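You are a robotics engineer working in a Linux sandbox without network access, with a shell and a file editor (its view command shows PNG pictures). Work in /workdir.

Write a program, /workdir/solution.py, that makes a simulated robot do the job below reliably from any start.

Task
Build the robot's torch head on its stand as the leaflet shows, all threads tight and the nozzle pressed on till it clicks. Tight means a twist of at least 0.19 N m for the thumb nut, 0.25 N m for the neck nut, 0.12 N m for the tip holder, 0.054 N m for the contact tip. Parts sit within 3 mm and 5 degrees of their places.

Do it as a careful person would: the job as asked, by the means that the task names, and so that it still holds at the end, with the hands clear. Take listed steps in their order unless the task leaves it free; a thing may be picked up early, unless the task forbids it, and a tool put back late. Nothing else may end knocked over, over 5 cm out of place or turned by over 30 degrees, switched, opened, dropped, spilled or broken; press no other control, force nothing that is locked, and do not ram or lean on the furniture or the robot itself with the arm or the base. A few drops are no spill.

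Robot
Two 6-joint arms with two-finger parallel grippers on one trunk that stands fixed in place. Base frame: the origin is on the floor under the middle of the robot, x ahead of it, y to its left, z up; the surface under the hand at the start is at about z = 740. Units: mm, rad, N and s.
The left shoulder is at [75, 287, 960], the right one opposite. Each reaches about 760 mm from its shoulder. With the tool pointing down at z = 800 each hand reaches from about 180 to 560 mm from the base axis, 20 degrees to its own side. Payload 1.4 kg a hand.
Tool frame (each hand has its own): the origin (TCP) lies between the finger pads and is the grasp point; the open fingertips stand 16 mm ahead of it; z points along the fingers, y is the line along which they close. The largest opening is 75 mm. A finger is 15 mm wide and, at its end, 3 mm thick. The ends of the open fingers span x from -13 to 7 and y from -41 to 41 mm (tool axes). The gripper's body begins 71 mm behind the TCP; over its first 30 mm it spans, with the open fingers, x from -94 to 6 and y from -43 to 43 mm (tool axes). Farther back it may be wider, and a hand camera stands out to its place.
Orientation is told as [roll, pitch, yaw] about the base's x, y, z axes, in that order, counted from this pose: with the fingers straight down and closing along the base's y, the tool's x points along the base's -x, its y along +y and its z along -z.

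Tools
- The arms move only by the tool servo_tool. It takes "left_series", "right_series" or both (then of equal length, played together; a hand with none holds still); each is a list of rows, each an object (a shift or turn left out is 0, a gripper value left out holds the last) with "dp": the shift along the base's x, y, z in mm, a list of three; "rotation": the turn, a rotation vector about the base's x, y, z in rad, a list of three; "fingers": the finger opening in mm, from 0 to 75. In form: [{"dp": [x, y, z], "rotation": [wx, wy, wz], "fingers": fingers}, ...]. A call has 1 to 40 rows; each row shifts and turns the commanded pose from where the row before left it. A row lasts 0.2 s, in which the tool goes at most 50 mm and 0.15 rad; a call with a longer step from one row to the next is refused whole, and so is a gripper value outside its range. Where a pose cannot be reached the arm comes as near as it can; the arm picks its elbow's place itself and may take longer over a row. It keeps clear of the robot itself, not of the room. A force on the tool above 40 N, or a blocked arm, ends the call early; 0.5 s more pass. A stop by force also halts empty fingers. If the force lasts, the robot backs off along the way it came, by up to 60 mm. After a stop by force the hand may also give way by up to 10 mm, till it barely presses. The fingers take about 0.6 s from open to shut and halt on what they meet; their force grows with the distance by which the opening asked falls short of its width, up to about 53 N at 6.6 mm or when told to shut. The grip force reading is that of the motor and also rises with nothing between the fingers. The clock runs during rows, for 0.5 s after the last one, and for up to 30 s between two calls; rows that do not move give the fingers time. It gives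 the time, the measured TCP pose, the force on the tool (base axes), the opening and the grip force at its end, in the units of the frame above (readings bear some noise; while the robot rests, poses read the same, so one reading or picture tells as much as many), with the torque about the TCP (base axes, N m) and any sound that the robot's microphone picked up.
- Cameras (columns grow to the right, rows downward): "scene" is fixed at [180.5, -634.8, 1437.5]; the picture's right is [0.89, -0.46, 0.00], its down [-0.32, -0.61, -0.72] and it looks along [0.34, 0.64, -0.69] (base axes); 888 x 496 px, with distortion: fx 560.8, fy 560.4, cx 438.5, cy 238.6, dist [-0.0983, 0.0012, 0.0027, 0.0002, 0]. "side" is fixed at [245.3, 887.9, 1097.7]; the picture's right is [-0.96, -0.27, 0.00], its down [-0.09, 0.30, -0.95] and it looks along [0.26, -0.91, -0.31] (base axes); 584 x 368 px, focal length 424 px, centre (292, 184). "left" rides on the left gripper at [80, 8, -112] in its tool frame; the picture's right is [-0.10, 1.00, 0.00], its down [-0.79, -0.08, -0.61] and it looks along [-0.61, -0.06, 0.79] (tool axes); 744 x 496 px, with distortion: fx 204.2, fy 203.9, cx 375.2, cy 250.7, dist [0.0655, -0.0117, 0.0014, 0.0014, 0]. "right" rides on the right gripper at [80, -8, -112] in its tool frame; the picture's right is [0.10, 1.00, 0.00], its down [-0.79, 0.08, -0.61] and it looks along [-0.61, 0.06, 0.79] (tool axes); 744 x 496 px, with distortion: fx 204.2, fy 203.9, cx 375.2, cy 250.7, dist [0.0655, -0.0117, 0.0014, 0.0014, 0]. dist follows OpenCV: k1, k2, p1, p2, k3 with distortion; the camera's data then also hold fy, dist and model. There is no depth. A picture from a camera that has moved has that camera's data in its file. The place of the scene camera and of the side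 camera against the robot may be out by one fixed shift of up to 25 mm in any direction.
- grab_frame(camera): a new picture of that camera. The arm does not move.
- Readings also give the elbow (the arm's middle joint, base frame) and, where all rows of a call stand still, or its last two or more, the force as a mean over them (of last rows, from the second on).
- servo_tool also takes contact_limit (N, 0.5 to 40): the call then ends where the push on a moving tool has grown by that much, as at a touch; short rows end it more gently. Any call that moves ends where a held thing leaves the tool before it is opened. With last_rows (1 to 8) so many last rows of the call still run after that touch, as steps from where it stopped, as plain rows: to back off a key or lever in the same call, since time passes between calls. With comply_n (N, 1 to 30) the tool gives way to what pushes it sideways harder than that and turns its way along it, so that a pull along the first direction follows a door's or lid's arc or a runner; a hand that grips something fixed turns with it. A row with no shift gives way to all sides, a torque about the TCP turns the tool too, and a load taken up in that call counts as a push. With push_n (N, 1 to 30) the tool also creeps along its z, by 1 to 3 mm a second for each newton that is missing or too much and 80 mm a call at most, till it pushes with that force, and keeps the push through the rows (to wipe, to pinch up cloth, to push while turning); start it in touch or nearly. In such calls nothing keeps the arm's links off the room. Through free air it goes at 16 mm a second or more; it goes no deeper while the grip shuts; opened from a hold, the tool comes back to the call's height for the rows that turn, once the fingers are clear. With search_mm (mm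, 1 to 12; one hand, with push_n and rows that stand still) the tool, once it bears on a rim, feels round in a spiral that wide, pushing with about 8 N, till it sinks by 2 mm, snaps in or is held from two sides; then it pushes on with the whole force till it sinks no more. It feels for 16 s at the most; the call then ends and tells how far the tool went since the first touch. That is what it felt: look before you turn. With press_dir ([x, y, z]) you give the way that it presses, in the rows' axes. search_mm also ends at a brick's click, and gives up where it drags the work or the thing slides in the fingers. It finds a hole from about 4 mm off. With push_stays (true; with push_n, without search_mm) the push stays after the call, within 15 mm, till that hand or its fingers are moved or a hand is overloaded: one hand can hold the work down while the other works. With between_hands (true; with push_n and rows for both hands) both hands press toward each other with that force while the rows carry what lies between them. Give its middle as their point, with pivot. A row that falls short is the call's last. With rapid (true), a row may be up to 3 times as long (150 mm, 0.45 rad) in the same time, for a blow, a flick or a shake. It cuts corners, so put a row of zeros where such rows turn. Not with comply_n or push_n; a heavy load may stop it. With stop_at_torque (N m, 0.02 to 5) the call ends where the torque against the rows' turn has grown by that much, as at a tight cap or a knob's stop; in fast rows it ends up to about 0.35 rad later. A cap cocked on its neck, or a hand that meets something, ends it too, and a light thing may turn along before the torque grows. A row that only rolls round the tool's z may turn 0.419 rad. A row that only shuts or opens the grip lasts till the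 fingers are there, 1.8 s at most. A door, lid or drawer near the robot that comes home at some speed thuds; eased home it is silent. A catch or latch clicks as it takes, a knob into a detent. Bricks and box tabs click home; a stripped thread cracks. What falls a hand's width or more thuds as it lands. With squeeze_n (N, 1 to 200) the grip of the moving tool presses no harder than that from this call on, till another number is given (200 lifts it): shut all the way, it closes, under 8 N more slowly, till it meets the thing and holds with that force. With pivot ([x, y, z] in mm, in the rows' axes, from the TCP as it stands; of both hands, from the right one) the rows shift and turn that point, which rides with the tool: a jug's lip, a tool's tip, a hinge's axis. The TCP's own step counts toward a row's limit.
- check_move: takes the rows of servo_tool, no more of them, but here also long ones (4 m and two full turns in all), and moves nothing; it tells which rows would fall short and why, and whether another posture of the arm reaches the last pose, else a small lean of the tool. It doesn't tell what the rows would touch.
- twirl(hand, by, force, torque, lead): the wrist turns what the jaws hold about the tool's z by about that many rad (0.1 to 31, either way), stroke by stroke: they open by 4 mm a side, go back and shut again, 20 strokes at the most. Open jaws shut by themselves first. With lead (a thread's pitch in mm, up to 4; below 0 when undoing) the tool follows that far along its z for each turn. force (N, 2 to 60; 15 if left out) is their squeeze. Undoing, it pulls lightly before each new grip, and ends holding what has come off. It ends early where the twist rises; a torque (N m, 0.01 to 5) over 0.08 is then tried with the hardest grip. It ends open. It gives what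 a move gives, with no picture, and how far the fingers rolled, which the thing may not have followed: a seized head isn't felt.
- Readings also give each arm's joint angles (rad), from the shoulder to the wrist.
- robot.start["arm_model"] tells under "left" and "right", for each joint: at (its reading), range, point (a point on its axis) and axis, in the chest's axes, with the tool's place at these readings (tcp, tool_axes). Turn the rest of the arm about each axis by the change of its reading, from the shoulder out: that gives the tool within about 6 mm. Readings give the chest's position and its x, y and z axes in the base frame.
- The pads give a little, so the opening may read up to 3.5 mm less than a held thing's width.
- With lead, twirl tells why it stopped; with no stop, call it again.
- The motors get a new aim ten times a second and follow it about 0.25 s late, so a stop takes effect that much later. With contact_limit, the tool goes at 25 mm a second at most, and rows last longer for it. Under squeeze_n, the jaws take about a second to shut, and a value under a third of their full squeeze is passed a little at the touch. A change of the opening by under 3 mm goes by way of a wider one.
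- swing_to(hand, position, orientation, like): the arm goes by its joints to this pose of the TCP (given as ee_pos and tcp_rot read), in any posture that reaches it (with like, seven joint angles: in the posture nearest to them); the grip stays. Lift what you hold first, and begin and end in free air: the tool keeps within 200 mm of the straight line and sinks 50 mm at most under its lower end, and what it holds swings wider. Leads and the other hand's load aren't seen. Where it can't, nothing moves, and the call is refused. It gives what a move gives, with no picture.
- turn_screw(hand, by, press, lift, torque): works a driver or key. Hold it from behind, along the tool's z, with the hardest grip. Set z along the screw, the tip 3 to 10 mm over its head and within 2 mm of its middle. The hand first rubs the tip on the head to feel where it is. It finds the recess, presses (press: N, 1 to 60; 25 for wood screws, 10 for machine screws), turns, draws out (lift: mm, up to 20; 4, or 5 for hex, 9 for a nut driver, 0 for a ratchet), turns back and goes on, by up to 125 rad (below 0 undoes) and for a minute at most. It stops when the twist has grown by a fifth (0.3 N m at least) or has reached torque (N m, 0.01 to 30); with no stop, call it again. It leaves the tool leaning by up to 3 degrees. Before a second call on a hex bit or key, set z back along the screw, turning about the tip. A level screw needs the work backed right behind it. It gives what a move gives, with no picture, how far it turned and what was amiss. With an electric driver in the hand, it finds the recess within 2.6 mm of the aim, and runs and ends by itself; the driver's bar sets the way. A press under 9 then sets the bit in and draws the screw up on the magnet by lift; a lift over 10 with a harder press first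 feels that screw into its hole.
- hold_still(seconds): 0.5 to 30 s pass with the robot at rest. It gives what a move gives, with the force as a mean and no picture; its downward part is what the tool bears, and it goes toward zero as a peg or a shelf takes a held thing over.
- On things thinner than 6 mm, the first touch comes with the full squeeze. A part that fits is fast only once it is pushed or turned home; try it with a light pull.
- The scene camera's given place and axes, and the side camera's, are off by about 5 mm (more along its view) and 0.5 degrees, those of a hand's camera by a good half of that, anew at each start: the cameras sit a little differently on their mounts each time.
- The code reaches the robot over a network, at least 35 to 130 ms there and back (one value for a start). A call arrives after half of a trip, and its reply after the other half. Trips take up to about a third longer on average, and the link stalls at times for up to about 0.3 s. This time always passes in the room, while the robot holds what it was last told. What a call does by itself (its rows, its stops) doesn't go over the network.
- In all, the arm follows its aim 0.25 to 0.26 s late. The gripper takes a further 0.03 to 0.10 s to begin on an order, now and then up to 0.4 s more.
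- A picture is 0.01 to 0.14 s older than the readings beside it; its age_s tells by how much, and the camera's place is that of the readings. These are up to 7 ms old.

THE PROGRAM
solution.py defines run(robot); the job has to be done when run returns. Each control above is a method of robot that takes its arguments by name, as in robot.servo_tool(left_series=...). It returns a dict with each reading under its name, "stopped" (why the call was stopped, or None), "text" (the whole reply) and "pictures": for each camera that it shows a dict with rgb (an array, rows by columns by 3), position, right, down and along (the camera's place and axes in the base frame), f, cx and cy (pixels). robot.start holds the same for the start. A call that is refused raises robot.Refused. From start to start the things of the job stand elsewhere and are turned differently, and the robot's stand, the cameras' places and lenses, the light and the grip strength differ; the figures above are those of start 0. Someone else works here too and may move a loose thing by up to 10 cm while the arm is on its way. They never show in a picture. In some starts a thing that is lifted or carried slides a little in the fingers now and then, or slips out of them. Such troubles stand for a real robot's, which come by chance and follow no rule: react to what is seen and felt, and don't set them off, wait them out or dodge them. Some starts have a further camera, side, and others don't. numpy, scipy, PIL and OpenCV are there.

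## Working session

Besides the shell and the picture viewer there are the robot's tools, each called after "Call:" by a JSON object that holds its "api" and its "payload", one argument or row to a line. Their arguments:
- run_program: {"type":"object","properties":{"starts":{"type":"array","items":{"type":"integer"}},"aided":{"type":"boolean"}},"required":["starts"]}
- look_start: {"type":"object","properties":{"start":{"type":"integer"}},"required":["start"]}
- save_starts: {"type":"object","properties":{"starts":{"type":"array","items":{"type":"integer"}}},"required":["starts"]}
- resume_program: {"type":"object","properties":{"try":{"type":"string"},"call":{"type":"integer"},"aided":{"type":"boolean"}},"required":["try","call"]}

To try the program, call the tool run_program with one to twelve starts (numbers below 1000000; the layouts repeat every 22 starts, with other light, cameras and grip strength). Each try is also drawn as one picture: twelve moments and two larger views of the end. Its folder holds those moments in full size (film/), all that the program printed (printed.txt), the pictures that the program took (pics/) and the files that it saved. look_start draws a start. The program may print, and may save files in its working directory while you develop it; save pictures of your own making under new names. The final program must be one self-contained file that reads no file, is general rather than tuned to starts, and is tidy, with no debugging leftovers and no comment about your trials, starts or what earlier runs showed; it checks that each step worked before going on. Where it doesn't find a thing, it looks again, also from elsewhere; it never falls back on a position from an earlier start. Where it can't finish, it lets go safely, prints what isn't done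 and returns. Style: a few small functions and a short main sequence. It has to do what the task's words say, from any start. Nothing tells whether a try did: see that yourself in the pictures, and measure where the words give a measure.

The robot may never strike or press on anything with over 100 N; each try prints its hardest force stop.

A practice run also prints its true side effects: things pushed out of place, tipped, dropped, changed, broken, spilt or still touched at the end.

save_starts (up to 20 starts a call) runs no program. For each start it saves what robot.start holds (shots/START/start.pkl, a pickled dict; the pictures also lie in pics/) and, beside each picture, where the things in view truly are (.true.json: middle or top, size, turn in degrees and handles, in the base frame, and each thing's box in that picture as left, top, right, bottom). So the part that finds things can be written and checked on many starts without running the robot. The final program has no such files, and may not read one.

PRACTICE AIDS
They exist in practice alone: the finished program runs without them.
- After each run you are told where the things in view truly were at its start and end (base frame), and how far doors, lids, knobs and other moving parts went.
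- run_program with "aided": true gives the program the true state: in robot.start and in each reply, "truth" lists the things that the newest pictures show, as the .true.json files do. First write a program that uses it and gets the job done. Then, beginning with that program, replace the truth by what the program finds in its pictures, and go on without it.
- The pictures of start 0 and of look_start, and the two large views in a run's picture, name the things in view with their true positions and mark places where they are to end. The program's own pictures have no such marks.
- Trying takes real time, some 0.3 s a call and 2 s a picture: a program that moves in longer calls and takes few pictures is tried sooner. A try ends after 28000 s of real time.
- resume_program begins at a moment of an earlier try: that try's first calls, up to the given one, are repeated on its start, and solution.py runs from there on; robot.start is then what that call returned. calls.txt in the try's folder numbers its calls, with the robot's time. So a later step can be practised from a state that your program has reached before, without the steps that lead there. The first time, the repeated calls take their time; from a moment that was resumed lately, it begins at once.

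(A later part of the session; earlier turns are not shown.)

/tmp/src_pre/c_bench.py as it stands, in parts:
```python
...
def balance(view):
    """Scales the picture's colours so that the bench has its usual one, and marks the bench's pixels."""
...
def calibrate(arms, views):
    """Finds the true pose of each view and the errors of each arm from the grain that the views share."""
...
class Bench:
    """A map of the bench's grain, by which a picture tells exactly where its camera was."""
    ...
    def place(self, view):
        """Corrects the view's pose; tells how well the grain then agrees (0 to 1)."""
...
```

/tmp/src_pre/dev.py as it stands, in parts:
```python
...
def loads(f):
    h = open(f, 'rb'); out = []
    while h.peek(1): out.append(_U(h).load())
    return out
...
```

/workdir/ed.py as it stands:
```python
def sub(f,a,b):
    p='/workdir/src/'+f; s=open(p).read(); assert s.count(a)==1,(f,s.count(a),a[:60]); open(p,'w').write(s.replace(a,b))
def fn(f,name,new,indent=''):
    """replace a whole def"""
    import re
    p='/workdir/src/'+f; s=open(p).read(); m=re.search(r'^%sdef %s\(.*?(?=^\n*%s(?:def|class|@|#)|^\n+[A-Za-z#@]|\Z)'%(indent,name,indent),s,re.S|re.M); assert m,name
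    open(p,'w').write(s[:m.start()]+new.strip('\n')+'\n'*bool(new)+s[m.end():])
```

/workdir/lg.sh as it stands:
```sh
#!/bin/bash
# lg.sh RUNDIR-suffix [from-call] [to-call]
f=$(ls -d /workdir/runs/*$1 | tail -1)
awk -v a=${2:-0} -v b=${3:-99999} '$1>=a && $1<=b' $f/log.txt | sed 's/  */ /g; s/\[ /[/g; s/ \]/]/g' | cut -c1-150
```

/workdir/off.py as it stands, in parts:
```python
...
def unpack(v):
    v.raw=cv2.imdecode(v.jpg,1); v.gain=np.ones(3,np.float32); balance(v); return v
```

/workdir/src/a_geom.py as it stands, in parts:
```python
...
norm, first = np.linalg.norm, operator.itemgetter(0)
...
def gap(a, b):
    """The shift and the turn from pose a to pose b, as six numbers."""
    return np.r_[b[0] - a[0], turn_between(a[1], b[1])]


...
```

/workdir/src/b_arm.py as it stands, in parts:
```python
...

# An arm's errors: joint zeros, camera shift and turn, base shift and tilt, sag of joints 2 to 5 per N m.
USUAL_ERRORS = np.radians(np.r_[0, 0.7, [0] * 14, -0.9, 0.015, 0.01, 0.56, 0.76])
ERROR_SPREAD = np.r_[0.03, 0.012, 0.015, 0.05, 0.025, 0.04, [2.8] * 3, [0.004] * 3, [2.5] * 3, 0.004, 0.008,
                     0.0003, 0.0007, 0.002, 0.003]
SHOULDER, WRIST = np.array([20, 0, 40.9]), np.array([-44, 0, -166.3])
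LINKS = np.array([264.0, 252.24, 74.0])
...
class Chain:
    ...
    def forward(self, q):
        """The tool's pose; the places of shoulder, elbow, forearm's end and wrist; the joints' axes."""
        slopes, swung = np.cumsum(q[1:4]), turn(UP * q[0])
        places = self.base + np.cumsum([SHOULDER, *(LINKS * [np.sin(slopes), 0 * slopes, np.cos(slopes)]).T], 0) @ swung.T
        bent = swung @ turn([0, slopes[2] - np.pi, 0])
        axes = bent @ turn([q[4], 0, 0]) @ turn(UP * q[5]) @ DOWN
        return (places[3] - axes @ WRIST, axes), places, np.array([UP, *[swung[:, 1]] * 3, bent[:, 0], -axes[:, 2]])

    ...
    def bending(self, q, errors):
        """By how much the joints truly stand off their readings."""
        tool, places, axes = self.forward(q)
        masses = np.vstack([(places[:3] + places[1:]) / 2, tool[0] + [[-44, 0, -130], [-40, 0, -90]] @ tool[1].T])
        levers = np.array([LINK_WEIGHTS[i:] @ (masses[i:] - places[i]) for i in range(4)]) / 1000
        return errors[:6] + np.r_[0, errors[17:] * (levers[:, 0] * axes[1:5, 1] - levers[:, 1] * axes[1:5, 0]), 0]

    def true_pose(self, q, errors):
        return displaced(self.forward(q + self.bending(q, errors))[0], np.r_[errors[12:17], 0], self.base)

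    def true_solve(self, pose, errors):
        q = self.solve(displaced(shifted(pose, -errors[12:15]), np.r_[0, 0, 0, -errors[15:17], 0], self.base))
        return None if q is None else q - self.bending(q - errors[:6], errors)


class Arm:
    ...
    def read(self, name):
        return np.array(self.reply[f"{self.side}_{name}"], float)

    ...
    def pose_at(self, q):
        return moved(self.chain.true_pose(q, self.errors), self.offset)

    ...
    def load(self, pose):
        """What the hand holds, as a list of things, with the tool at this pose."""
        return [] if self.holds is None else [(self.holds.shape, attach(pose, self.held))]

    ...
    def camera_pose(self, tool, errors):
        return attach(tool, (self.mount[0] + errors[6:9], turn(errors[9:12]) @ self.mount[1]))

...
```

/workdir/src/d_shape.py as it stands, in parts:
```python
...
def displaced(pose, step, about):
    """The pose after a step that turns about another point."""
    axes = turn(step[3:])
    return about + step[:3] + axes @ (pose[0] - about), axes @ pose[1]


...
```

Call:
{"api": "run_program", "payload": {
  "starts": [16,38,104,126,9,0,1,2,3,5]
}}

```text
start 16: the program ran to its end; ended at 843 s after 243 calls; force stops 0; side effects: none; picture: runs/053_start16/film.png
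truly, at the start (base frame, mm): insulating plate middle [429.0, 226.0, 745.0], turned -87.0 degrees; torch body middle [618.0, 66.0, 766.0], turned 141.0 degrees; rubber boot middle [510.0, 433.0, 755.0], turned -27.0 degrees; torch neck middle [570.0, -205.0, 808.0], turned -90.0 degrees; wire liner middle [570.0, -265.0, 768.0], turned -90.0 degrees; insulator sleeve middle [395.0, -155.0, 747.0], turned 56.0 degrees; gas diffuser middle [571.0, -63.0, 746.0], turned 98.0 degrees; thumb nut middle [753.0, 214.0, 749.0], turned -18.0 degrees; thumb nut middle [624.0, 351.0, 749.0], turned 79.0 degrees; neck nut middle [393.0, 42.0, 749.0], turned -117.0 degrees; tip holder middle [408.0, -234.0, 758.0], turned 163.0 degrees; contact tip middle [570.0, -320.0, 791.0], turned -90.0 degrees; gas nozzle middle [317.0, -77.0, 777.0], turned 124.0 degrees
truly, at the end (base frame, mm): insulating plate middle [429.0, 226.0, 745.0], turned -87.0 degrees; torch body middle [618.0, 66.0, 766.0], turned 141.0 degrees; rubber boot middle [510.0, 433.0, 755.0], turned -27.0 degrees; torch neck middle [570.0, -205.0, 808.0], turned -90.0 degrees; wire liner middle [570.0, -265.0, 768.0], turned -90.0 degrees; insulator sleeve middle [395.0, -155.0, 747.0], turned 56.0 degrees; gas diffuser middle [571.0, -63.0, 746.0], turned 98.0 degrees; thumb nut middle [729.0, 217.0, 752.0], turned -35.0 degrees; thumb nut middle [624.0, 351.0, 749.0], turned 79.0 degrees; neck nut middle [393.0, 42.0, 749.0], turned -117.0 degrees; tip holder middle [408.0, -234.0, 758.0], turned 163.0 degrees; contact tip middle [570.0, -320.0, 791.0], turned -90.0 degrees; gas nozzle middle [317.0, -77.0, 777.0], turned 124.0 degrees; leaflet middle [807.0, -115.0, 873.0], turned -93.0 degrees

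start 38: the program ran to its end; ended at 781 s after 236 calls; force stops 0; side effects: none; picture: runs/053_start38/film.png
truly, at the start (base frame, mm): insulating plate middle [429.0, 226.0, 745.0], turned -87.0 degrees; torch body middle [618.0, 66.0, 766.0], turned 141.0 degrees; rubber boot middle [510.0, 433.0, 755.0], turned -27.0 degrees; torch neck middle [570.0, -205.0, 808.0], turned -90.0 degrees; wire liner middle [570.0, -265.0, 768.0], turned -90.0 degrees; insulator sleeve middle [395.0, -155.0, 747.0], turned 56.0 degrees; gas diffuser middle [571.0, -63.0, 746.0], turned 98.0 degrees; thumb nut middle [753.0, 214.0, 749.0], turned -18.0 degrees; thumb nut middle [624.0, 351.0, 749.0], turned 79.0 degrees; neck nut middle [393.0, 42.0, 749.0], turned -117.0 degrees; tip holder middle [408.0, -234.0, 758.0], turned 163.0 degrees; contact tip middle [570.0, -320.0, 791.0], turned -90.0 degrees; gas nozzle middle [317.0, -77.0, 777.0], turned 124.0 degrees
truly, at the end (base frame, mm): insulating plate middle [429.0, 226.0, 745.0], turned -87.0 degrees; torch body middle [618.0, 66.0, 766.0], turned 141.0 degrees; rubber boot middle [510.0, 433.0, 755.0], turned -27.0 degrees; torch neck middle [570.0, -205.0, 808.0], turned -90.0 degrees; wire liner middle [570.0, -265.0, 768.0], turned -90.0 degrees; insulator sleeve middle [395.0, -155.0, 747.0], turned 56.0 degrees; gas diffuser middle [571.0, -63.0, 746.0], turned 98.0 degrees; thumb nut middle [732.0, 218.0, 749.0], turned -19.0 degrees; thumb nut middle [624.0, 351.0, 749.0], turned 79.0 degrees; neck nut middle [393.0, 42.0, 749.0], turned -117.0 degrees; tip holder middle [408.0, -234.0, 758.0], turned 163.0 degrees; contact tip middle [570.0, -320.0, 791.0], turned -90.0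 degrees; gas nozzle middle [317.0, -77.0, 777.0], turned 124.0 degrees; leaflet middle [807.0, -115.0, 873.0], turned -93.0 degrees

start 104: the program ran to its end; ended at 636 s after 199 calls; force stops 0; side effects: none; picture: runs/053_start104/film.png
truly, at the start (base frame, mm): insulating plate middle [429.0, 226.0, 745.0], turned -87.0 degrees; torch body middle [618.0, 66.0, 766.0], turned 141.0 degrees; rubber boot middle [510.0, 433.0, 755.0], turned -27.0 degrees; torch neck middle [570.0, -205.0, 808.0], turned -90.0 degrees; wire liner middle [570.0, -265.0, 768.0], turned -90.0 degrees; insulator sleeve middle [395.0, -155.0, 747.0], turned 56.0 degrees; gas diffuser middle [571.0, -63.0, 746.0], turned 98.0 degrees; thumb nut middle [753.0, 214.0, 749.0], turned -18.0 degrees; thumb nut middle [624.0, 351.0, 749.0], turned 79.0 degrees; neck nut middle [393.0, 42.0, 749.0], turned -117.0 degrees; tip holder middle [408.0, -234.0, 758.0], turned 163.0 degrees; contact tip middle [570.0, -320.0, 791.0], turned -90.0 degrees; gas nozzle middle [317.0, -77.0, 777.0], turned 124.0 degrees
truly, at the end (base frame, mm): insulating plate middle [429.0, 226.0, 745.0], turned -87.0 degrees; torch body middle [618.0, 66.0, 766.0], turned 141.0 degrees; rubber boot middle [510.0, 433.0, 755.0], turned -27.0 degrees; torch neck middle [570.0, -205.0, 808.0], turned -90.0 degrees; wire liner middle [570.0, -265.0, 768.0], turned -90.0 degrees; insulator sleeve middle [395.0, -155.0, 747.0], turned 56.0 degrees; gas diffuser middle [571.0, -63.0, 746.0], turned 98.0 degrees; thumb nut middle [369.0, -15.0, 749.0], turned 9.0 degrees; thumb nut middle [624.0, 351.0, 749.0], turned 79.0 degrees; neck nut middle [393.0, 42.0, 749.0], turned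 -117.0 degrees; tip holder middle [408.0, -234.0, 758.0], turned 163.0 degrees; contact tip middle [570.0, -320.0, 791.0], turned -90.0 degrees; gas nozzle middle [317.0, -77.0, 777.0], turned 124.0 degrees; leaflet middle [807.0, -115.0, 873.0], turned -93.0 degrees
fetched 0

start 126: the program ran to its end; ended at 544 s after 167 calls; force stops 0; side effects: none; picture: runs/053_start126/film.png
truly, at the start (base frame, mm): insulating plate middle [429.0, 226.0, 745.0], turned -87.0 degrees; torch body middle [618.0, 66.0, 766.0], turned 141.0 degrees; rubber boot middle [510.0, 433.0, 755.0], turned -27.0 degrees; torch neck middle [570.0, -205.0, 808.0], turned -90.0 degrees; wire liner middle [570.0, -265.0, 768.0], turned -90.0 degrees; insulator sleeve middle [395.0, -155.0, 747.0], turned 56.0 degrees; gas diffuser middle [571.0, -63.0, 746.0], turned 98.0 degrees; thumb nut middle [753.0, 214.0, 749.0], turned -18.0 degrees; thumb nut middle [624.0, 351.0, 749.0], turned 79.0 degrees; neck nut middle [393.0, 42.0, 749.0], turned -117.0 degrees; tip holder middle [408.0, -234.0, 758.0], turned 163.0 degrees; contact tip middle [570.0, -320.0, 791.0], turned -90.0 degrees; gas nozzle middle [317.0, -77.0, 777.0], turned 124.0 degrees
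truly, at the end (base frame, mm): insulating plate middle [429.0, 226.0, 745.0], turned -87.0 degrees; torch body middle [618.0, 66.0, 766.0], turned 141.0 degrees; rubber boot middle [510.0, 433.0, 755.0], turned -27.0 degrees; torch neck middle [570.0, -205.0, 808.0], turned -90.0 degrees; wire liner middle [570.0, -265.0, 768.0], turned -90.0 degrees; insulator sleeve middle [395.0, -155.0, 747.0], turned 56.0 degrees; gas diffuser middle [571.0, -63.0, 746.0], turned 98.0 degrees; thumb nut middle [339.0, -19.0, 749.0], turned -71.0 degrees; thumb nut middle [624.0, 351.0, 749.0], turned 79.0 degrees; neck nut middle [393.0, 42.0, 749.0], turned -117.0 degrees; tip holder middle [408.0, -234.0, 758.0], turned 163.0 degrees; contact tip middle [570.0, -320.0, 791.0], turned -90.0 degrees; gas nozzle middle [317.0, -77.0, 777.0], turned 124.0 degrees
fetched 0

start 9: the program ran to its end; ended at 397 s after 122 calls; force stops 0; side effects: none; picture: runs/053_start9/film.png
truly, at the start (base frame, mm): insulating plate middle [396.0, 327.0, 745.0], turned -78.0 degrees; torch body middle [425.0, 550.0, 766.0], turned -118.0 degrees; rubber boot middle [618.0, 135.0, 755.0], turned 172.0 degrees; torch neck middle [570.0, -5.0, 808.0], turned -90.0 degrees; wire liner middle [570.0, -65.0, 768.0], turned -90.0 degrees; insulator sleeve middle [404.0, 1.0, 747.0], turned -108.0 degrees; gas diffuser middle [488.0, -261.0, 746.0], turned 110.0 degrees; thumb nut middle [550.0, 330.0, 749.0], turned 47.0 degrees; thumb nut middle [752.0, 565.0, 749.0], turned -175.0 degrees; neck nut middle [483.0, 294.0, 749.0], turned -139.0 degrees; tip holder middle [521.0, -12.0, 758.0], turned 161.0 degrees; contact tip middle [570.0, -120.0, 791.0],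 turned -90.0 degrees; gas nozzle middle [378.0, -182.0, 777.0], turned 0.0 degrees
truly, at the end (base frame, mm): insulating plate middle [396.0, 327.0, 745.0], turned -78.0 degrees; torch body middle [425.0, 550.0, 766.0], turned -118.0 degrees; rubber boot middle [618.0, 135.0, 755.0], turned 172.0 degrees; torch neck middle [570.0, -5.0, 808.0], turned -90.0 degrees; wire liner middle [570.0, -65.0, 768.0], turned -90.0 degrees; insulator sleeve middle [404.0, 1.0, 747.0], turned -108.0 degrees; gas diffuser middle [488.0, -261.0, 746.0], turned 110.0 degrees; thumb nut middle [550.0, 330.0, 749.0], turned 47.0 degrees; thumb nut middle [365.0, 89.0, 749.0], turned 119.0 degrees; neck nut middle [483.0, 294.0, 749.0], turned -139.0 degrees; tip holder middle [521.0, -12.0, 758.0], turned 161.0 degrees; contact tip middle [570.0, -120.0, 791.0], turned -90.0 degrees; gas nozzle middle [378.0, -182.0, 777.0], turned 0.0 degrees; leaflet middle [790.0, 157.0, 873.0], turned -94.0 degrees
fetched 0

start 0: the program ran to its end; ended at 1542 s after 523 calls; force stops 0; side effects: none; picture: runs/053_start0/film.png
truly, at the start (base frame, mm): insulating plate middle [340.0, 234.0, 745.0], turned 81.0 degrees; torch body middle [334.0, -47.0, 766.0], turned -141.0 degrees; rubber boot middle [616.0, 336.0, 755.0], turned 130.0 degrees; torch neck middle [570.0, -155.0, 808.0], turned -90.0 degrees; wire liner middle [570.0, -215.0, 768.0], turned -90.0 degrees; insulator sleeve middle [303.0, -259.0, 747.0], turned -19.0 degrees; gas diffuser middle [607.0, -104.0, 746.0], turned -173.0 degrees; thumb nut middle [594.0, 96.0, 749.0], turned 169.0 degrees; thumb nut middle [287.0, 435.0, 749.0], turned -5.0 degrees; neck nut middle [420.0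, -338.0, 749.0], turned -171.0 degrees; tip holder middle [486.0, -124.0, 758.0], turned 170.0 degrees; contact tip middle [570.0, -270.0, 791.0], turned -90.0 degrees; gas nozzle middle [392.0, -184.0, 777.0], turned -43.0 degrees
truly, at the end (base frame, mm): insulating plate middle [490.0, -1.0, 773.0], turned 90.0 degrees; torch body middle [491.0, 0.0, 804.0], turned -90.0 degrees; rubber boot middle [616.0, 336.0, 755.0], turned 130.0 degrees; torch neck middle [619.0, -110.0, 750.0], turned -147.0 degrees; wire liner middle [570.0, -215.0, 768.0], turned -90.0 degrees; insulator sleeve middle [303.0, -259.0, 747.0], turned -19.0 degrees; gas diffuser middle [596.0, -109.0, 746.0], turned -166.0 degrees; thumb nut middle [594.0, 96.0, 749.0], turned 169.0 degrees; thumb nut middle [287.0, 435.0, 749.0], turned -5.0 degrees; neck nut middle [420.0, -338.0, 749.0], turned -171.0 degrees; tip holder middle [486.0, -124.0, 758.0], turned 170.0 degrees; contact tip middle [570.0, -270.0, 791.0], turned -90.0 degrees; gas nozzle middle [392.0, -184.0, 777.0], turned -43.0 degrees
torch neck: test drop
torch neck: the torch neck is out of reach
torch neck: the torch neck is out of reach
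torch neck: the torch neck is out of reach
torch neck: the torch neck is out of reach
torch neck: the torch neck is out of reach
[(' plate', True), ('h body', True), ('h neck', False)]

start 1: the program ran to its end; ended at 4124 s after 1761 calls; force stops 0; side effects: none; picture: runs/053_start1/film.png
truly, at the start (base frame, mm): insulating plate middle [475.0, 368.0, 745.0], turned 146.0 degrees; torch body middle [327.0, 175.0, 766.0], turned -180.0 degrees; rubber boot middle [632.0, 403.0, 755.0], turned -48.0 degrees; torch neck middle [570.0, -5.0, 808.0], turned -90.0 degrees; insulator sleeve middle [627.0, -253.0, 747.0], turned -39.0 degrees; gas diffuser middle [458.0, -205.0, 746.0], turned -44.0 degrees; thumb nut middle [442.0, 609.0, 749.0], turned 104.0 degrees; thumb nut middle [437.0, 548.0, 749.0], turned 64.0 degrees; neck nut middle [572.0, 130.0, 749.0], turned 114.0 degrees; tip holder middle [611.0, -176.0, 758.0], turned -105.0 degrees; contact tip middle [570.0, -120.0, 791.0], turned -90.0 degrees; gas nozzle middle [430.0, 142.0, 777.0], turned 79.0 degrees; leaflet middle [738.0, 117.0, 873.0], turned -81.0 degrees
truly, at the end (base frame, mm): insulating plate middle [491.0, 150.0, 773.0], turned 90.0 degrees; torch body middle [490.0, 151.0, 804.0], turned -91.0 degrees; rubber boot middle [632.0, 403.0, 755.0], turned -48.0 degrees; torch neck middle [490.0, 151.0, 856.0], turned 179.0 degrees; wire liner middle [602.0, -34.0, 744.0], turned -169.0 degrees; insulator sleeve middle [627.0, -253.0, 747.0], turned -39.0 degrees; gas diffuser middle [458.0, -205.0, 746.0], turned -44.0 degrees; thumb nut middle [442.0, 609.0, 749.0], turned 104.0 degrees; thumb nut middle [437.0, 548.0, 749.0], turned 64.0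 degrees; neck nut middle [571.0, 131.0, 749.0], turned 112.0 degrees; contact tip middle [575.0, -54.0, 798.0], turned -82.0 degrees; gas nozzle middle [489.0, 150.0, 917.0], turned -57.0 degrees; leaflet middle [744.0, 118.0, 873.0], turned -81.0 degrees
torch neck: test drop
wire liner: test drop
wire liner: the wire liner is not to be seen
wire liner: the wire liner is not where it was
wire liner: the wire liner is not where it was
wire liner: the wire liner is not where it was
wire liner: the wire liner is not to be seen
tip holder: test drop
tip holder: the tip holder does not go on
contact tip: test drop
contact tip: the contact tip is out of reach
contact tip: the contact tip is out of reach
contact tip: the contact tip is out of reach
contact tip: the contact tip is out of reach
contact tip: the contact tip is out of reach
gas nozzle: test drop
[(' plate', True), ('h body', True), ('h neck', True), (' liner', False), ('holder', True), ('ct tip', False), ('nozzle', True)]

start 2: the program ran to its end; ended at 3764 s after 1367 calls; force stops 0; side effects: none; picture: runs/053_start2/film.png
truly, at the start (base frame, mm): insulating plate middle [276.0, 270.0, 745.0], turned 108.0 degrees; torch body middle [542.0, 234.0, 766.0], turned 31.0 degrees; rubber boot middle [641.0, 386.0, 755.0], turned 47.0 degrees; torch neck middle [570.0, -105.0, 808.0], turned -90.0 degrees; wire liner middle [570.0, -165.0, 768.0], turned -90.0 degrees; insulator sleeve middle [421.0, -171.0, 747.0], turned -28.0 degrees; gas diffuser middle [563.0, 102.0, 746.0], turned -148.0 degrees; thumb nut middle [582.0, 495.0, 749.0], turned -35.0 degrees; thumb nut middle [391.0, 100.0, 749.0], turned 23.0 degrees; neck nut middle [493.0, -252.0, 749.0], turned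 111.0 degrees; tip holder middle [492.0, -79.0, 758.0], turned 58.0 degrees; contact tip middle [570.0, -220.0, 791.0], turned -90.0 degrees; gas nozzle middle [368.0, -26.0, 777.0], turned 160.0 degrees
truly, at the end (base frame, mm): insulating plate middle [490.0, 50.0, 773.0], turned 90.0 degrees; torch body middle [490.0, 50.0, 804.0], turned -91.0 degrees; rubber boot middle [641.0, 386.0, 755.0], turned 47.0 degrees; torch neck middle [490.0, 49.0, 856.0], turned 178.0 degrees; wire liner middle [630.0, -139.0, 744.0], turned -73.0 degrees; insulator sleeve middle [421.0, -171.0, 747.0], turned -28.0 degrees; gas diffuser middle [563.0, 102.0, 746.0], turned -148.0 degrees; thumb nut middle [582.0, 495.0, 749.0], turned -35.0 degrees; thumb nut middle [391.0, 100.0, 749.0], turned 23.0 degrees; neck nut middle [493.0, -252.0, 749.0], turned 111.0 degrees; tip holder middle [490.0, 49.0, 908.0], turned 70.0 degrees; contact tip middle [490.0, 49.0, 935.0], turned -49.0 degrees; gas nozzle middle [489.0, 51.0, 916.0], turned -75.0 degrees
torch body: the torch body is not where it was
torch neck: test drop
wire liner: test drop
wire liner: the wire liner is not to be seen
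wire liner: the wire liner is not to be seen
wire liner: the wire liner is not to be seen
wire liner: the wire liner is not to be seen
wire liner: the fingers missed the wire liner
tip holder: test drop
contact tip: test drop
gas nozzle: test drop
gas nozzle: the gas nozzle is 4 mm from its place
gas nozzle: the gas nozzle is 4 mm from its place
gas nozzle: the gas nozzle is not to be seen
gas nozzle: the gas nozzle is not to be seen
gas nozzle: the gas nozzle is 4 mm from its place
[(' plate', True), ('h body', True), ('h neck', True), (' liner', False), ('holder', True), ('ct tip', True), ('nozzle', False)]

start 3: the program ran to its end; ended at 1180 s after 404 calls; force stops 0; side effects: none; picture: runs/053_start3/film.png
truly, at the start (base frame, mm): insulating plate middle [334.0, 59.0, 745.0], turned 114.0 degrees; torch body middle [509.0, 485.0, 766.0], turned -100.0 degrees; rubber boot middle [321.0, 249.0, 755.0], turned 96.0 degrees; torch neck middle [570.0, -155.0, 808.0], turned -90.0 degrees; wire liner middle [570.0, -215.0, 768.0], turned -90.0 degrees; insulator sleeve middle [422.0, 11.0, 747.0], turned -71.0 degrees; gas diffuser middle [309.0, -210.0, 746.0], turned 22.0 degrees; thumb nut middle [547.0, 120.0, 749.0], turned 174.0 degrees; thumb nut middle [553.0, 22.0, 749.0], turned -140.0 degrees; neck nut middle [562.0, -373.0, 749.0], turned -88.0 degrees; tip holder middle [614.0, 8.0, 758.0], turned -153.0 degrees; contact tip middle [570.0, -270.0, 791.0], turned -90.0 degrees; gas nozzle middle [346.0, -159.0, 777.0], turned 111.0 degrees
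truly, at the end (base frame, mm): insulating plate middle [491.0, -1.0, 773.0], turned 90.0 degrees; torch body middle [490.0, 0.0, 804.0], turned -90.0 degrees; rubber boot middle [321.0, 249.0, 755.0], turned 96.0 degrees; torch neck middle [564.0, -141.0, 826.0], turned -78.0 degrees; wire liner middle [570.0, -215.0, 768.0], turned -90.0 degrees; insulator sleeve middle [422.0, 11.0, 747.0], turned -71.0 degrees; gas diffuser middle [309.0, -210.0, 746.0], turned 22.0 degrees; thumb nut middle [547.0, 120.0, 749.0], turned 174.0 degrees; thumb nut middle [553.0, 22.0, 749.0], turned -140.0 degrees; neck nut middle [562.0, -373.0, 749.0], turned -88.0 degrees; tip holder middle [614.0, 8.0, 758.0], turned -153.0 degrees; contact tip middle [570.0, -270.0, 791.0], turned -90.0 degrees; gas nozzle middle [346.0, -159.0, 777.0], turned 111.0 degrees
torch neck: test drop
torch neck: the torch neck is not to be seen
torch neck: the torch neck is not to be seen
torch neck: the torch neck is not to be seen
torch neck: the torch neck is not to be seen
torch neck: the torch neck is not to be seen
[(' plate', True), ('h body', True), ('h neck', False)]

start 5: the program ran to its end; ended at 1359 s after 442 calls; force stops 0; side effects: none; picture: runs/053_start5/film.png
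truly, at the start (base frame, mm): insulating plate middle [489.0, 389.0, 745.0], turned 51.0 degrees; torch body middle [697.0, 389.0, 766.0], turned 179.0 degrees; rubber boot middle [343.0, 491.0, 755.0], turned 106.0 degrees; torch neck middle [570.0, -55.0, 808.0], turned -90.0 degrees; wire liner middle [570.0, -115.0, 768.0], turned -90.0 degrees; insulator sleeve middle [650.0, -14.0, 747.0], turned 91.0 degrees; gas diffuser middle [519.0, 294.0, 746.0], turned 38.0 degrees; thumb nut middle [497.0, 552.0, 749.0], turned -171.0 degrees; thumb nut middle [613.0, 171.0, 749.0], turned -100.0 degrees; neck nut middle [425.0, 106.0, 749.0], turned -159.0 degrees; tip holder middle [562.0, 16.0, 758.0], turned 26.0 degrees; contact tip middle [570.0, -170.0, 791.0], turned -90.0 degrees; gas nozzle middle [378.0, 14.0, 777.0], turned -58.0 degrees
truly, at the end (base frame, mm): insulating plate middle [490.0, 100.0, 773.0], turned -90.0 degrees; torch body middle [490.0, 99.0, 804.0], turned 90.0 degrees; rubber boot middle [343.0, 491.0, 755.0], turned 106.0 degrees; torch neck middle [552.0, 37.0, 750.0], turned 36.0 degrees; wire liner middle [570.0, -115.0, 768.0], turned -90.0 degrees; insulator sleeve middle [650.0, -14.0, 747.0], turned 91.0 degrees; gas diffuser middle [519.0, 294.0, 746.0], turned 38.0 degrees; thumb nut middle [497.0, 552.0, 749.0], turned -171.0 degrees; thumb nut middle [613.0, 171.0, 749.0], turned -100.0 degrees; neck nut middle [425.0, 106.0, 749.0], turned -159.0 degrees; tip holder middle [541.0, 4.0, 758.0], turned 2.0 degrees; contact tip middle [570.0, -170.0, 791.0], turned -90.0 degrees; gas nozzle middle [378.0, 14.0, 777.0], turned -58.0 degrees
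torch neck: test drop
torch neck: the torch neck is not to be seen
torch neck: the torch neck is not to be seen
torch neck: the torch neck is not to be seen
torch neck: the torch neck is not to be seen
torch neck: the torch neck is not to be seen
[(' plate', True), ('h body', True), ('h neck', False)]
```

```bash
cd /workdir; for s in 16 38 104; do echo == $s; ./lg.sh 053_start$s 40 | grep -v "sink\|survey\|plan inf\|nearer inf\|state" | grep -v "confirm [^t]\|confirm t[io]\|confirm thumb nut .6[45]" | cut -c1-130 | head -32; done
```

```text
== 16
 40 97 confirm thumb nut None None None 0.48
 40 97 confirm thumb nut None None None 0.48
 40 137 confirm thumb nut [776.99 186.53 740.] 0.0 0.0 0.7
 40 145 PART thumb nut [776.99 186.53 740.] 726.01
 40 149 drag left 55.11 1.15 20.8
 46 165 #18 spot 0.72 [0.56 -0.3 0.] [0. 0. 0.] [(0.8,)]
 49 167 #19 spot 0.66 [-0.05 0.42 0.] [0. 0. 0.] [(0.7,)]
 52 170 pressing [17.58 3.58 -4.72] [-4.6 0.4 4.3]
 53 174 dragged [-45.32 2.27 -10.49] [5.4 -0.2 -2.3]
 92 280 confirm thumb nut [762.57 191.09 746.61] -1.57 1.08 0.65
 92 303 nearer 4.81 [290. 180. 740.]
 92 303 take thumb nut left 0.0 0.92 -0.16
 98 321 #37 spot 0.7 [11.66 -1.07 0.] [0. -0. -3.1] [(0.16,)]
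 98 321 TROUBLE the left arm does not reach [753. 191. 767.]
 142 438 confirm thumb nut [762.57 191.03 746.61] -1.57 1.08 0.64
 142 473 nearer 4.79 [290. 180. 740.]
 142 473 take thumb nut left -0.0 0.92 -0.16
 148 490 #55 spot 0.7 [0.39 -0.95 0.] [0. 0. -3.8] [(0.8,)]
 151 492 #56 spot 0.14 [0.09 -0.2 0.] [-0. 0. 0.4] [(0.24,)]
 151 492 TROUBLE the thumb nut is not where it was
 195 595 confirm thumb nut [762.51 190.27 746.61] -1.64 1.08 0.65
 195 609 nearer 4.79 [290. 180. 740.]
 195 609 take thumb nut left -0.07 0.92 -0.16
 201 630 #74 spot 0.68 [2.24 0.31 0.] [-0. 0. 2.] [(0.83,)]
 201 630 TROUBLE the left arm does not reach [743. 191. 767.]
 243 720 confirm thumb nut [762.6 190.6 746.61] -1.61 1.08 0.64
== 38
 40 118 confirm thumb nut None None None 0.48
 40 118 confirm thumb nut None None None 0.48
 40 155 confirm thumb nut [777.48 187.06 740.] 0.0 0.0 0.69
 40 161 PART thumb nut [777.48 187.06 740.] 726.3
 40 163 drag left 55.13 1.15 20.8
 46 180 #18 spot 0.69 [-0.17 0.43 0.] [0. 0. 0.] [(0.8,)]
 49 182 #19 spot 0.67 [-0.16 0.51 0.] [0. 0. 0.] [(0.71,)]
 52 185 pressing [18.34 2.18 -2.5] [-5.2 1.3 5.6]
 53 188 dragged [-36.75 0.13 2.54] [6.9 -0.7 -0.2]
 92 279 confirm thumb nut [755.93 192.45 740.] 0.0 0.0 0.69
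 92 279 plan 4.31
 92 279 take thumb nut left -0.15 0.92 0.92
 98 295 #37 spot 0.65 [8.56 -2.13 0.] [0. 0. 0.] [(0.14,)]
 98 295 TROUBLE the left arm does not reach [755. 192. 768.]
 140 414 confirm thumb nut [756.02 192.4 740.] 0.0 0.0 0.69
 140 414 plan 4.31
 140 414 take thumb nut left -0.15 0.92 0.92
 146 431 #55 spot 0.65 [9.37 -2.23 0.] [0. 0. 0.] [(0.14,)]
 146 431 TROUBLE the left arm does not reach [756. 192. 768.]
 188 514 confirm thumb nut [756.18 192.39 740.] 0.0 0.0 0.69
 188 515 plan 4.2
 188 515 take thumb nut left -0.15 0.92 0.92
 194 533 #73 spot 0.64 [-0.88 0.69 0.] [0. 0. 0.] [(0.52,)]
 194 533 TROUBLE the left arm does not reach [746. 195. 768.]
 236 644 confirm thumb nut [756.01 192.44 740.] 0.0 0.0 0.69
== 104
 40 100 confirm thumb nut None None None 0.48
 40 100 confirm thumb nut None None None 0.48
 40 143 confirm thumb nut [776.8 186.33 740.] 0.0 0.0 0.7
 40 150 PART thumb nut [776.8 186.33 740.] 725.85
 40 153 drag left 55.11 1.15 20.8
 46 169 #18 spot 0.69 [0.21 0.37 0.] [0. 0. 0.] [(0.79,)]
 49 171 #19 spot 0.65 [-0.26 0.62 0.] [0. 0. 0.] [(0.69,)]
 52 175 pressing [17.89 3.71 -2.93] [-6.4 1.3 4.5]
 53 177 dragged [-46.04 2.66 -9.66] [7.1 -1.3 -3.5]
 92 286 confirm thumb nut [763.21 192.23 746.61] -1.46 1.08 0.66
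 92 293 drag left 53.02 1.15 20.8
 97 308 #37 spot 0.62 [0.22 -1.69 0.] [-0. 0. -6.5] [(0.79,)]
 100 310 #38 spot 0.61 [-0.2 -1.49 0.] [-0. 0. -9.] [(0.7,)]
 103 313 pressing [20.77 -14.85 5.64] [-0.5 -0.4 4.1]
 104 315 dragged [-30.61 9.78 7.98] [3.7 -1. -0.5]
 143 432 confirm thumb nut [725.61 206.97 751.8] -1.79 1.57 0.65
 143 435 nearer 3.62 [290. 240. 740.]
 143 435 take thumb nut left -0.22 0.85 -0.72
 149 453 #56 spot 0.69 [0.5 -0. 0.] [-0. -0. 0.4] [(0.79,)]
 152 455 #57 spot 0.73 [0.02 -0.32 0.] [0. -0. -0.4] [(0.67,)]
 154 456 at grasp [-2.91 -0.55 -2.31]
 155 457 opening 22.5 54.0
 156 458 #58 spot 0.66 [0.1 -0.27 0.] [-0. 0. -0.4] [(0.7,)]
 170 479 plan 1.4
 170 479 take thumb nut right 1.17 0.65 0.65
 177 491 #59 spot 0.67 [-0.14 0.09 0.] [0. 0. 0.] [(0.55,)]
 180 494 #60 spot 0.64 [0.36 0.65 0.] [0. 0. 0.] [(0.46,)]
 183 495 at grasp [-0.55 -0.6 -1.61]
 184 496 opening 22.4 53.7
 185 497 #61 spot 0.55 [0.25 0.5 0.] [0. 0. 0.] [(0.41,)]
```

```bash
cd /workdir && cat > /tmp/e3.py <<'EOF'
exec(open('ed.py').read())
sub('b_arm.py','''# An arm's errors: joint zeros, camera shift and turn, base shift and tilt, sag of joints 2 to 5 per N m.
USUAL_ERRORS = np.radians(np.r_[0, 0.7, [0] * 14, -0.9, 0.015, 0.01, 0.56, 0.76])''','''# An arm's errors: joint zeros, camera shift and turn, base shift and tilt, sag of joints 2 to 5 per N m,
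# and the stiffness of the elbow, by which it stays more bent than it reads when nearly straight.
USUAL_ERRORS = np.r_[np.radians(np.r_[0, 0.7, [0] * 14, -0.9, 0.015, 0.01, 0.56, 0.76]), 0.003]''')
sub('b_arm.py','''0.0003, 0.0007, 0.002, 0.003]
''','''0.0003, 0.0007, 0.002, 0.003, 0.01]
FOLD = np.array([0, -0.49, 1, -0.51, 0, 0])
''')
sub('b_arm.py','errors[17:] *','errors[17:21] *')
sub('b_arm.py','''        return displaced(self.forward(q + self.bending(q, errors))[0], np.r_[errors[12:17], 0], self.base)
''','''        q = q + FOLD * (np.sqrt(abs(q[2] ** 2 + errors[21] / max(q[2], 0.2) ** 2)) - q[2])
        return displaced(self.forward(q + self.bending(q, errors))[0], np.r_[errors[12:17], 0], self.base)
''')
sub('b_arm.py','''        return None if q is None else q - self.bending(q - errors[:6], errors)
''','''        if q is not None:
            q = q - self.bending(q - errors[:6], errors)
            if q[2] > 0 and q[2] ** 4 > 4 * errors[21]:
                return q + FOLD * (np.sqrt((q[2] ** 2 + np.sqrt(q[2] ** 4 - 4 * errors[21])) / 2) - q[2])
''')
EOF
python3 /tmp/e3.py; cat > t61.py <<'EOF'
exec(open('off.py').read())
def say(*a): pass
for run in sys.argv[1:]:
  C=load(sorted(glob.glob(f'runs/{run}/st_*.pkl'))[0])['cell']; S=loads(f'runs/{run}/shots.pkl')
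  n=next(i for i,s in enumerate(S) if s[0]!='survey'); T=[s[1] for s in S[n:] if s[0] in('spot','measure') and s[1].q[2]<0.8][:8]+[s[1] for s in S[n:] if s[0] in('spot','measure') and s[1].q[2]>=0.8][:60:4]
  V=[s[1] for s in S[:n]]; del S
  for v in V+T: unpack(v); balance(v); v.arm=C.arms[v.side!='left']
  for sd,mean in((1e-7,0),(0.01,0.003)):
    ERROR_SPREAD[21]=sd; USUAL_ERRORS[21]=mean
    for a in C.arms: a.errors=USUAL_ERRORS.copy(); a.offset=np.zeros(6)
    for v in V: v.pose=v.arm.camera_pose(v.arm.pose_at(v.q),v.arm.errors)
    B=Bench(calibrate(C.arms,V)); res=lambda v:gap(v.arm.camera_pose(v.arm.pose_at(v.q),v.arm.errors),v.pose)
    fitres=np.sqrt(np.mean([res(v)[:3]**2 for v in V])); out=[]
    for v in T:
        v.pose=v.arm.camera_pose(v.arm.pose_at(v.q),v.arm.errors); ag=B.place(v)
        out.append((np.degrees(v.q[2]),norm(res(v)[:3]) if ag>0.3 else 99))
    out=np.array(sorted(out)); print(run,'B',[round(a.errors[21],4) for a in C.arms],'e2',[round(np.degrees(a.errors[2]),1) for a in C.arms],'fit',round(fitres,2),' '.join(f'{a:.0f}:{b:.1f}' for a,b in out[out[:,0]<46]),'| rest',np.median(out[out[:,0]>=46,1]).round(2),flush=True)
EOF
(python3 t61.py 051_start126 051_start129 053_start38 > o1.txt 2>&1 & python3 t61.py 051_start124 050_start9 051_start130 >o2.txt 2>&1; wait); cat o1.txt o2.txt | sed 's/np.float64//g'
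```

```text
051_start126 B [(0.0), (-0.0)] e2 [(-1.9), (-0.1)] fit 0.41 12:99.0 16:99.0 18:99.0 39:2.8 42:5.1 45:2.0 45:1.9 | rest 3.14
051_start126 B [(0.0183), (0.0052)] e2 [(-0.4), (0.2)] fit 0.35 12:99.0 16:99.0 18:5.1 39:2.5 42:4.1 45:1.5 45:1.2 | rest 1.66
051_start129 B [(0.0), (-0.0)] e2 [(-0.8), (0.1)] fit 0.33 19:7.1 21:5.4 24:4.5 30:1.2 32:0.9 45:0.6 45:2.3 46:1.9 | rest 1.65
051_start129 B [(0.0078), (0.0018)] e2 [(-0.1), (0.2)] fit 0.29 19:4.5 21:3.6 24:3.4 30:1.1 32:0.6 45:0.4 45:2.0 46:1.5 | rest 1.33
053_start38 B [(0.0), (0.0)] e2 [(0.0), (-0.1)] fit 0.2 19:99.0 19:99.0 21:99.0 26:99.0 | rest 99.0
053_start38 B [(-0.0011), (0.0073)] e2 [(-0.3), (0.3)] fit 0.18 19:99.0 19:99.0 21:99.0 26:99.0 | rest 99.0
051_start124 B [(-0.0), (0.0)] e2 [(0.2), (-2.0)] fit 0.48 18:2.3 21:1.1 22:1.7 34:0.8 39:2.5 39:1.1 42:2.6 42:2.5 | rest 1.95
051_start124 B [(-0.001), (0.0219)] e2 [(0.0), (-0.4)] fit 0.35 18:3.6 21:2.0 22:2.3 34:0.9 39:1.3 39:1.0 42:1.8 42:2.0 | rest 1.56
numpy/_core/fromnumeric.py:3860: RuntimeWarning: Mean of empty slice.
  return _methods._mean(a, axis=axis, dtype=dtype,
numpy/_core/_methods.py:144: RuntimeWarning: invalid value encountered in scalar divide
  ret = ret.dtype.type(ret / rcount)
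050_start9 B [(0.0), (0.0)] e2 [(0.0), (-0.7)] fit 0.47 19:1.8 30:1.7 31:1.9 31:1.4 45:2.1 | rest nan
050_start9 B [(0.0059), (0.0118)] e2 [(0.1), (0.3)] fit 0.44 19:3.7 30:2.7 31:2.7 31:2.6 45:2.4 | rest nan
051_start130 B [(-0.0), (0.0)] e2 [(0.1), (-0.1)] fit 0.37 33:2.8 33:2.5 34:2.2 42:1.7 42:1.7 43:1.2 43:1.8 45:1.3 | rest 1.49
051_start130 B [(-0.0008), (0.0062)] e2 [(0.1), (0.4)] fit 0.33 33:2.6 33:2.3 34:1.9 42:1.6 42:1.5 43:1.1 43:1.7 45:1.5 | rest 1.25
```

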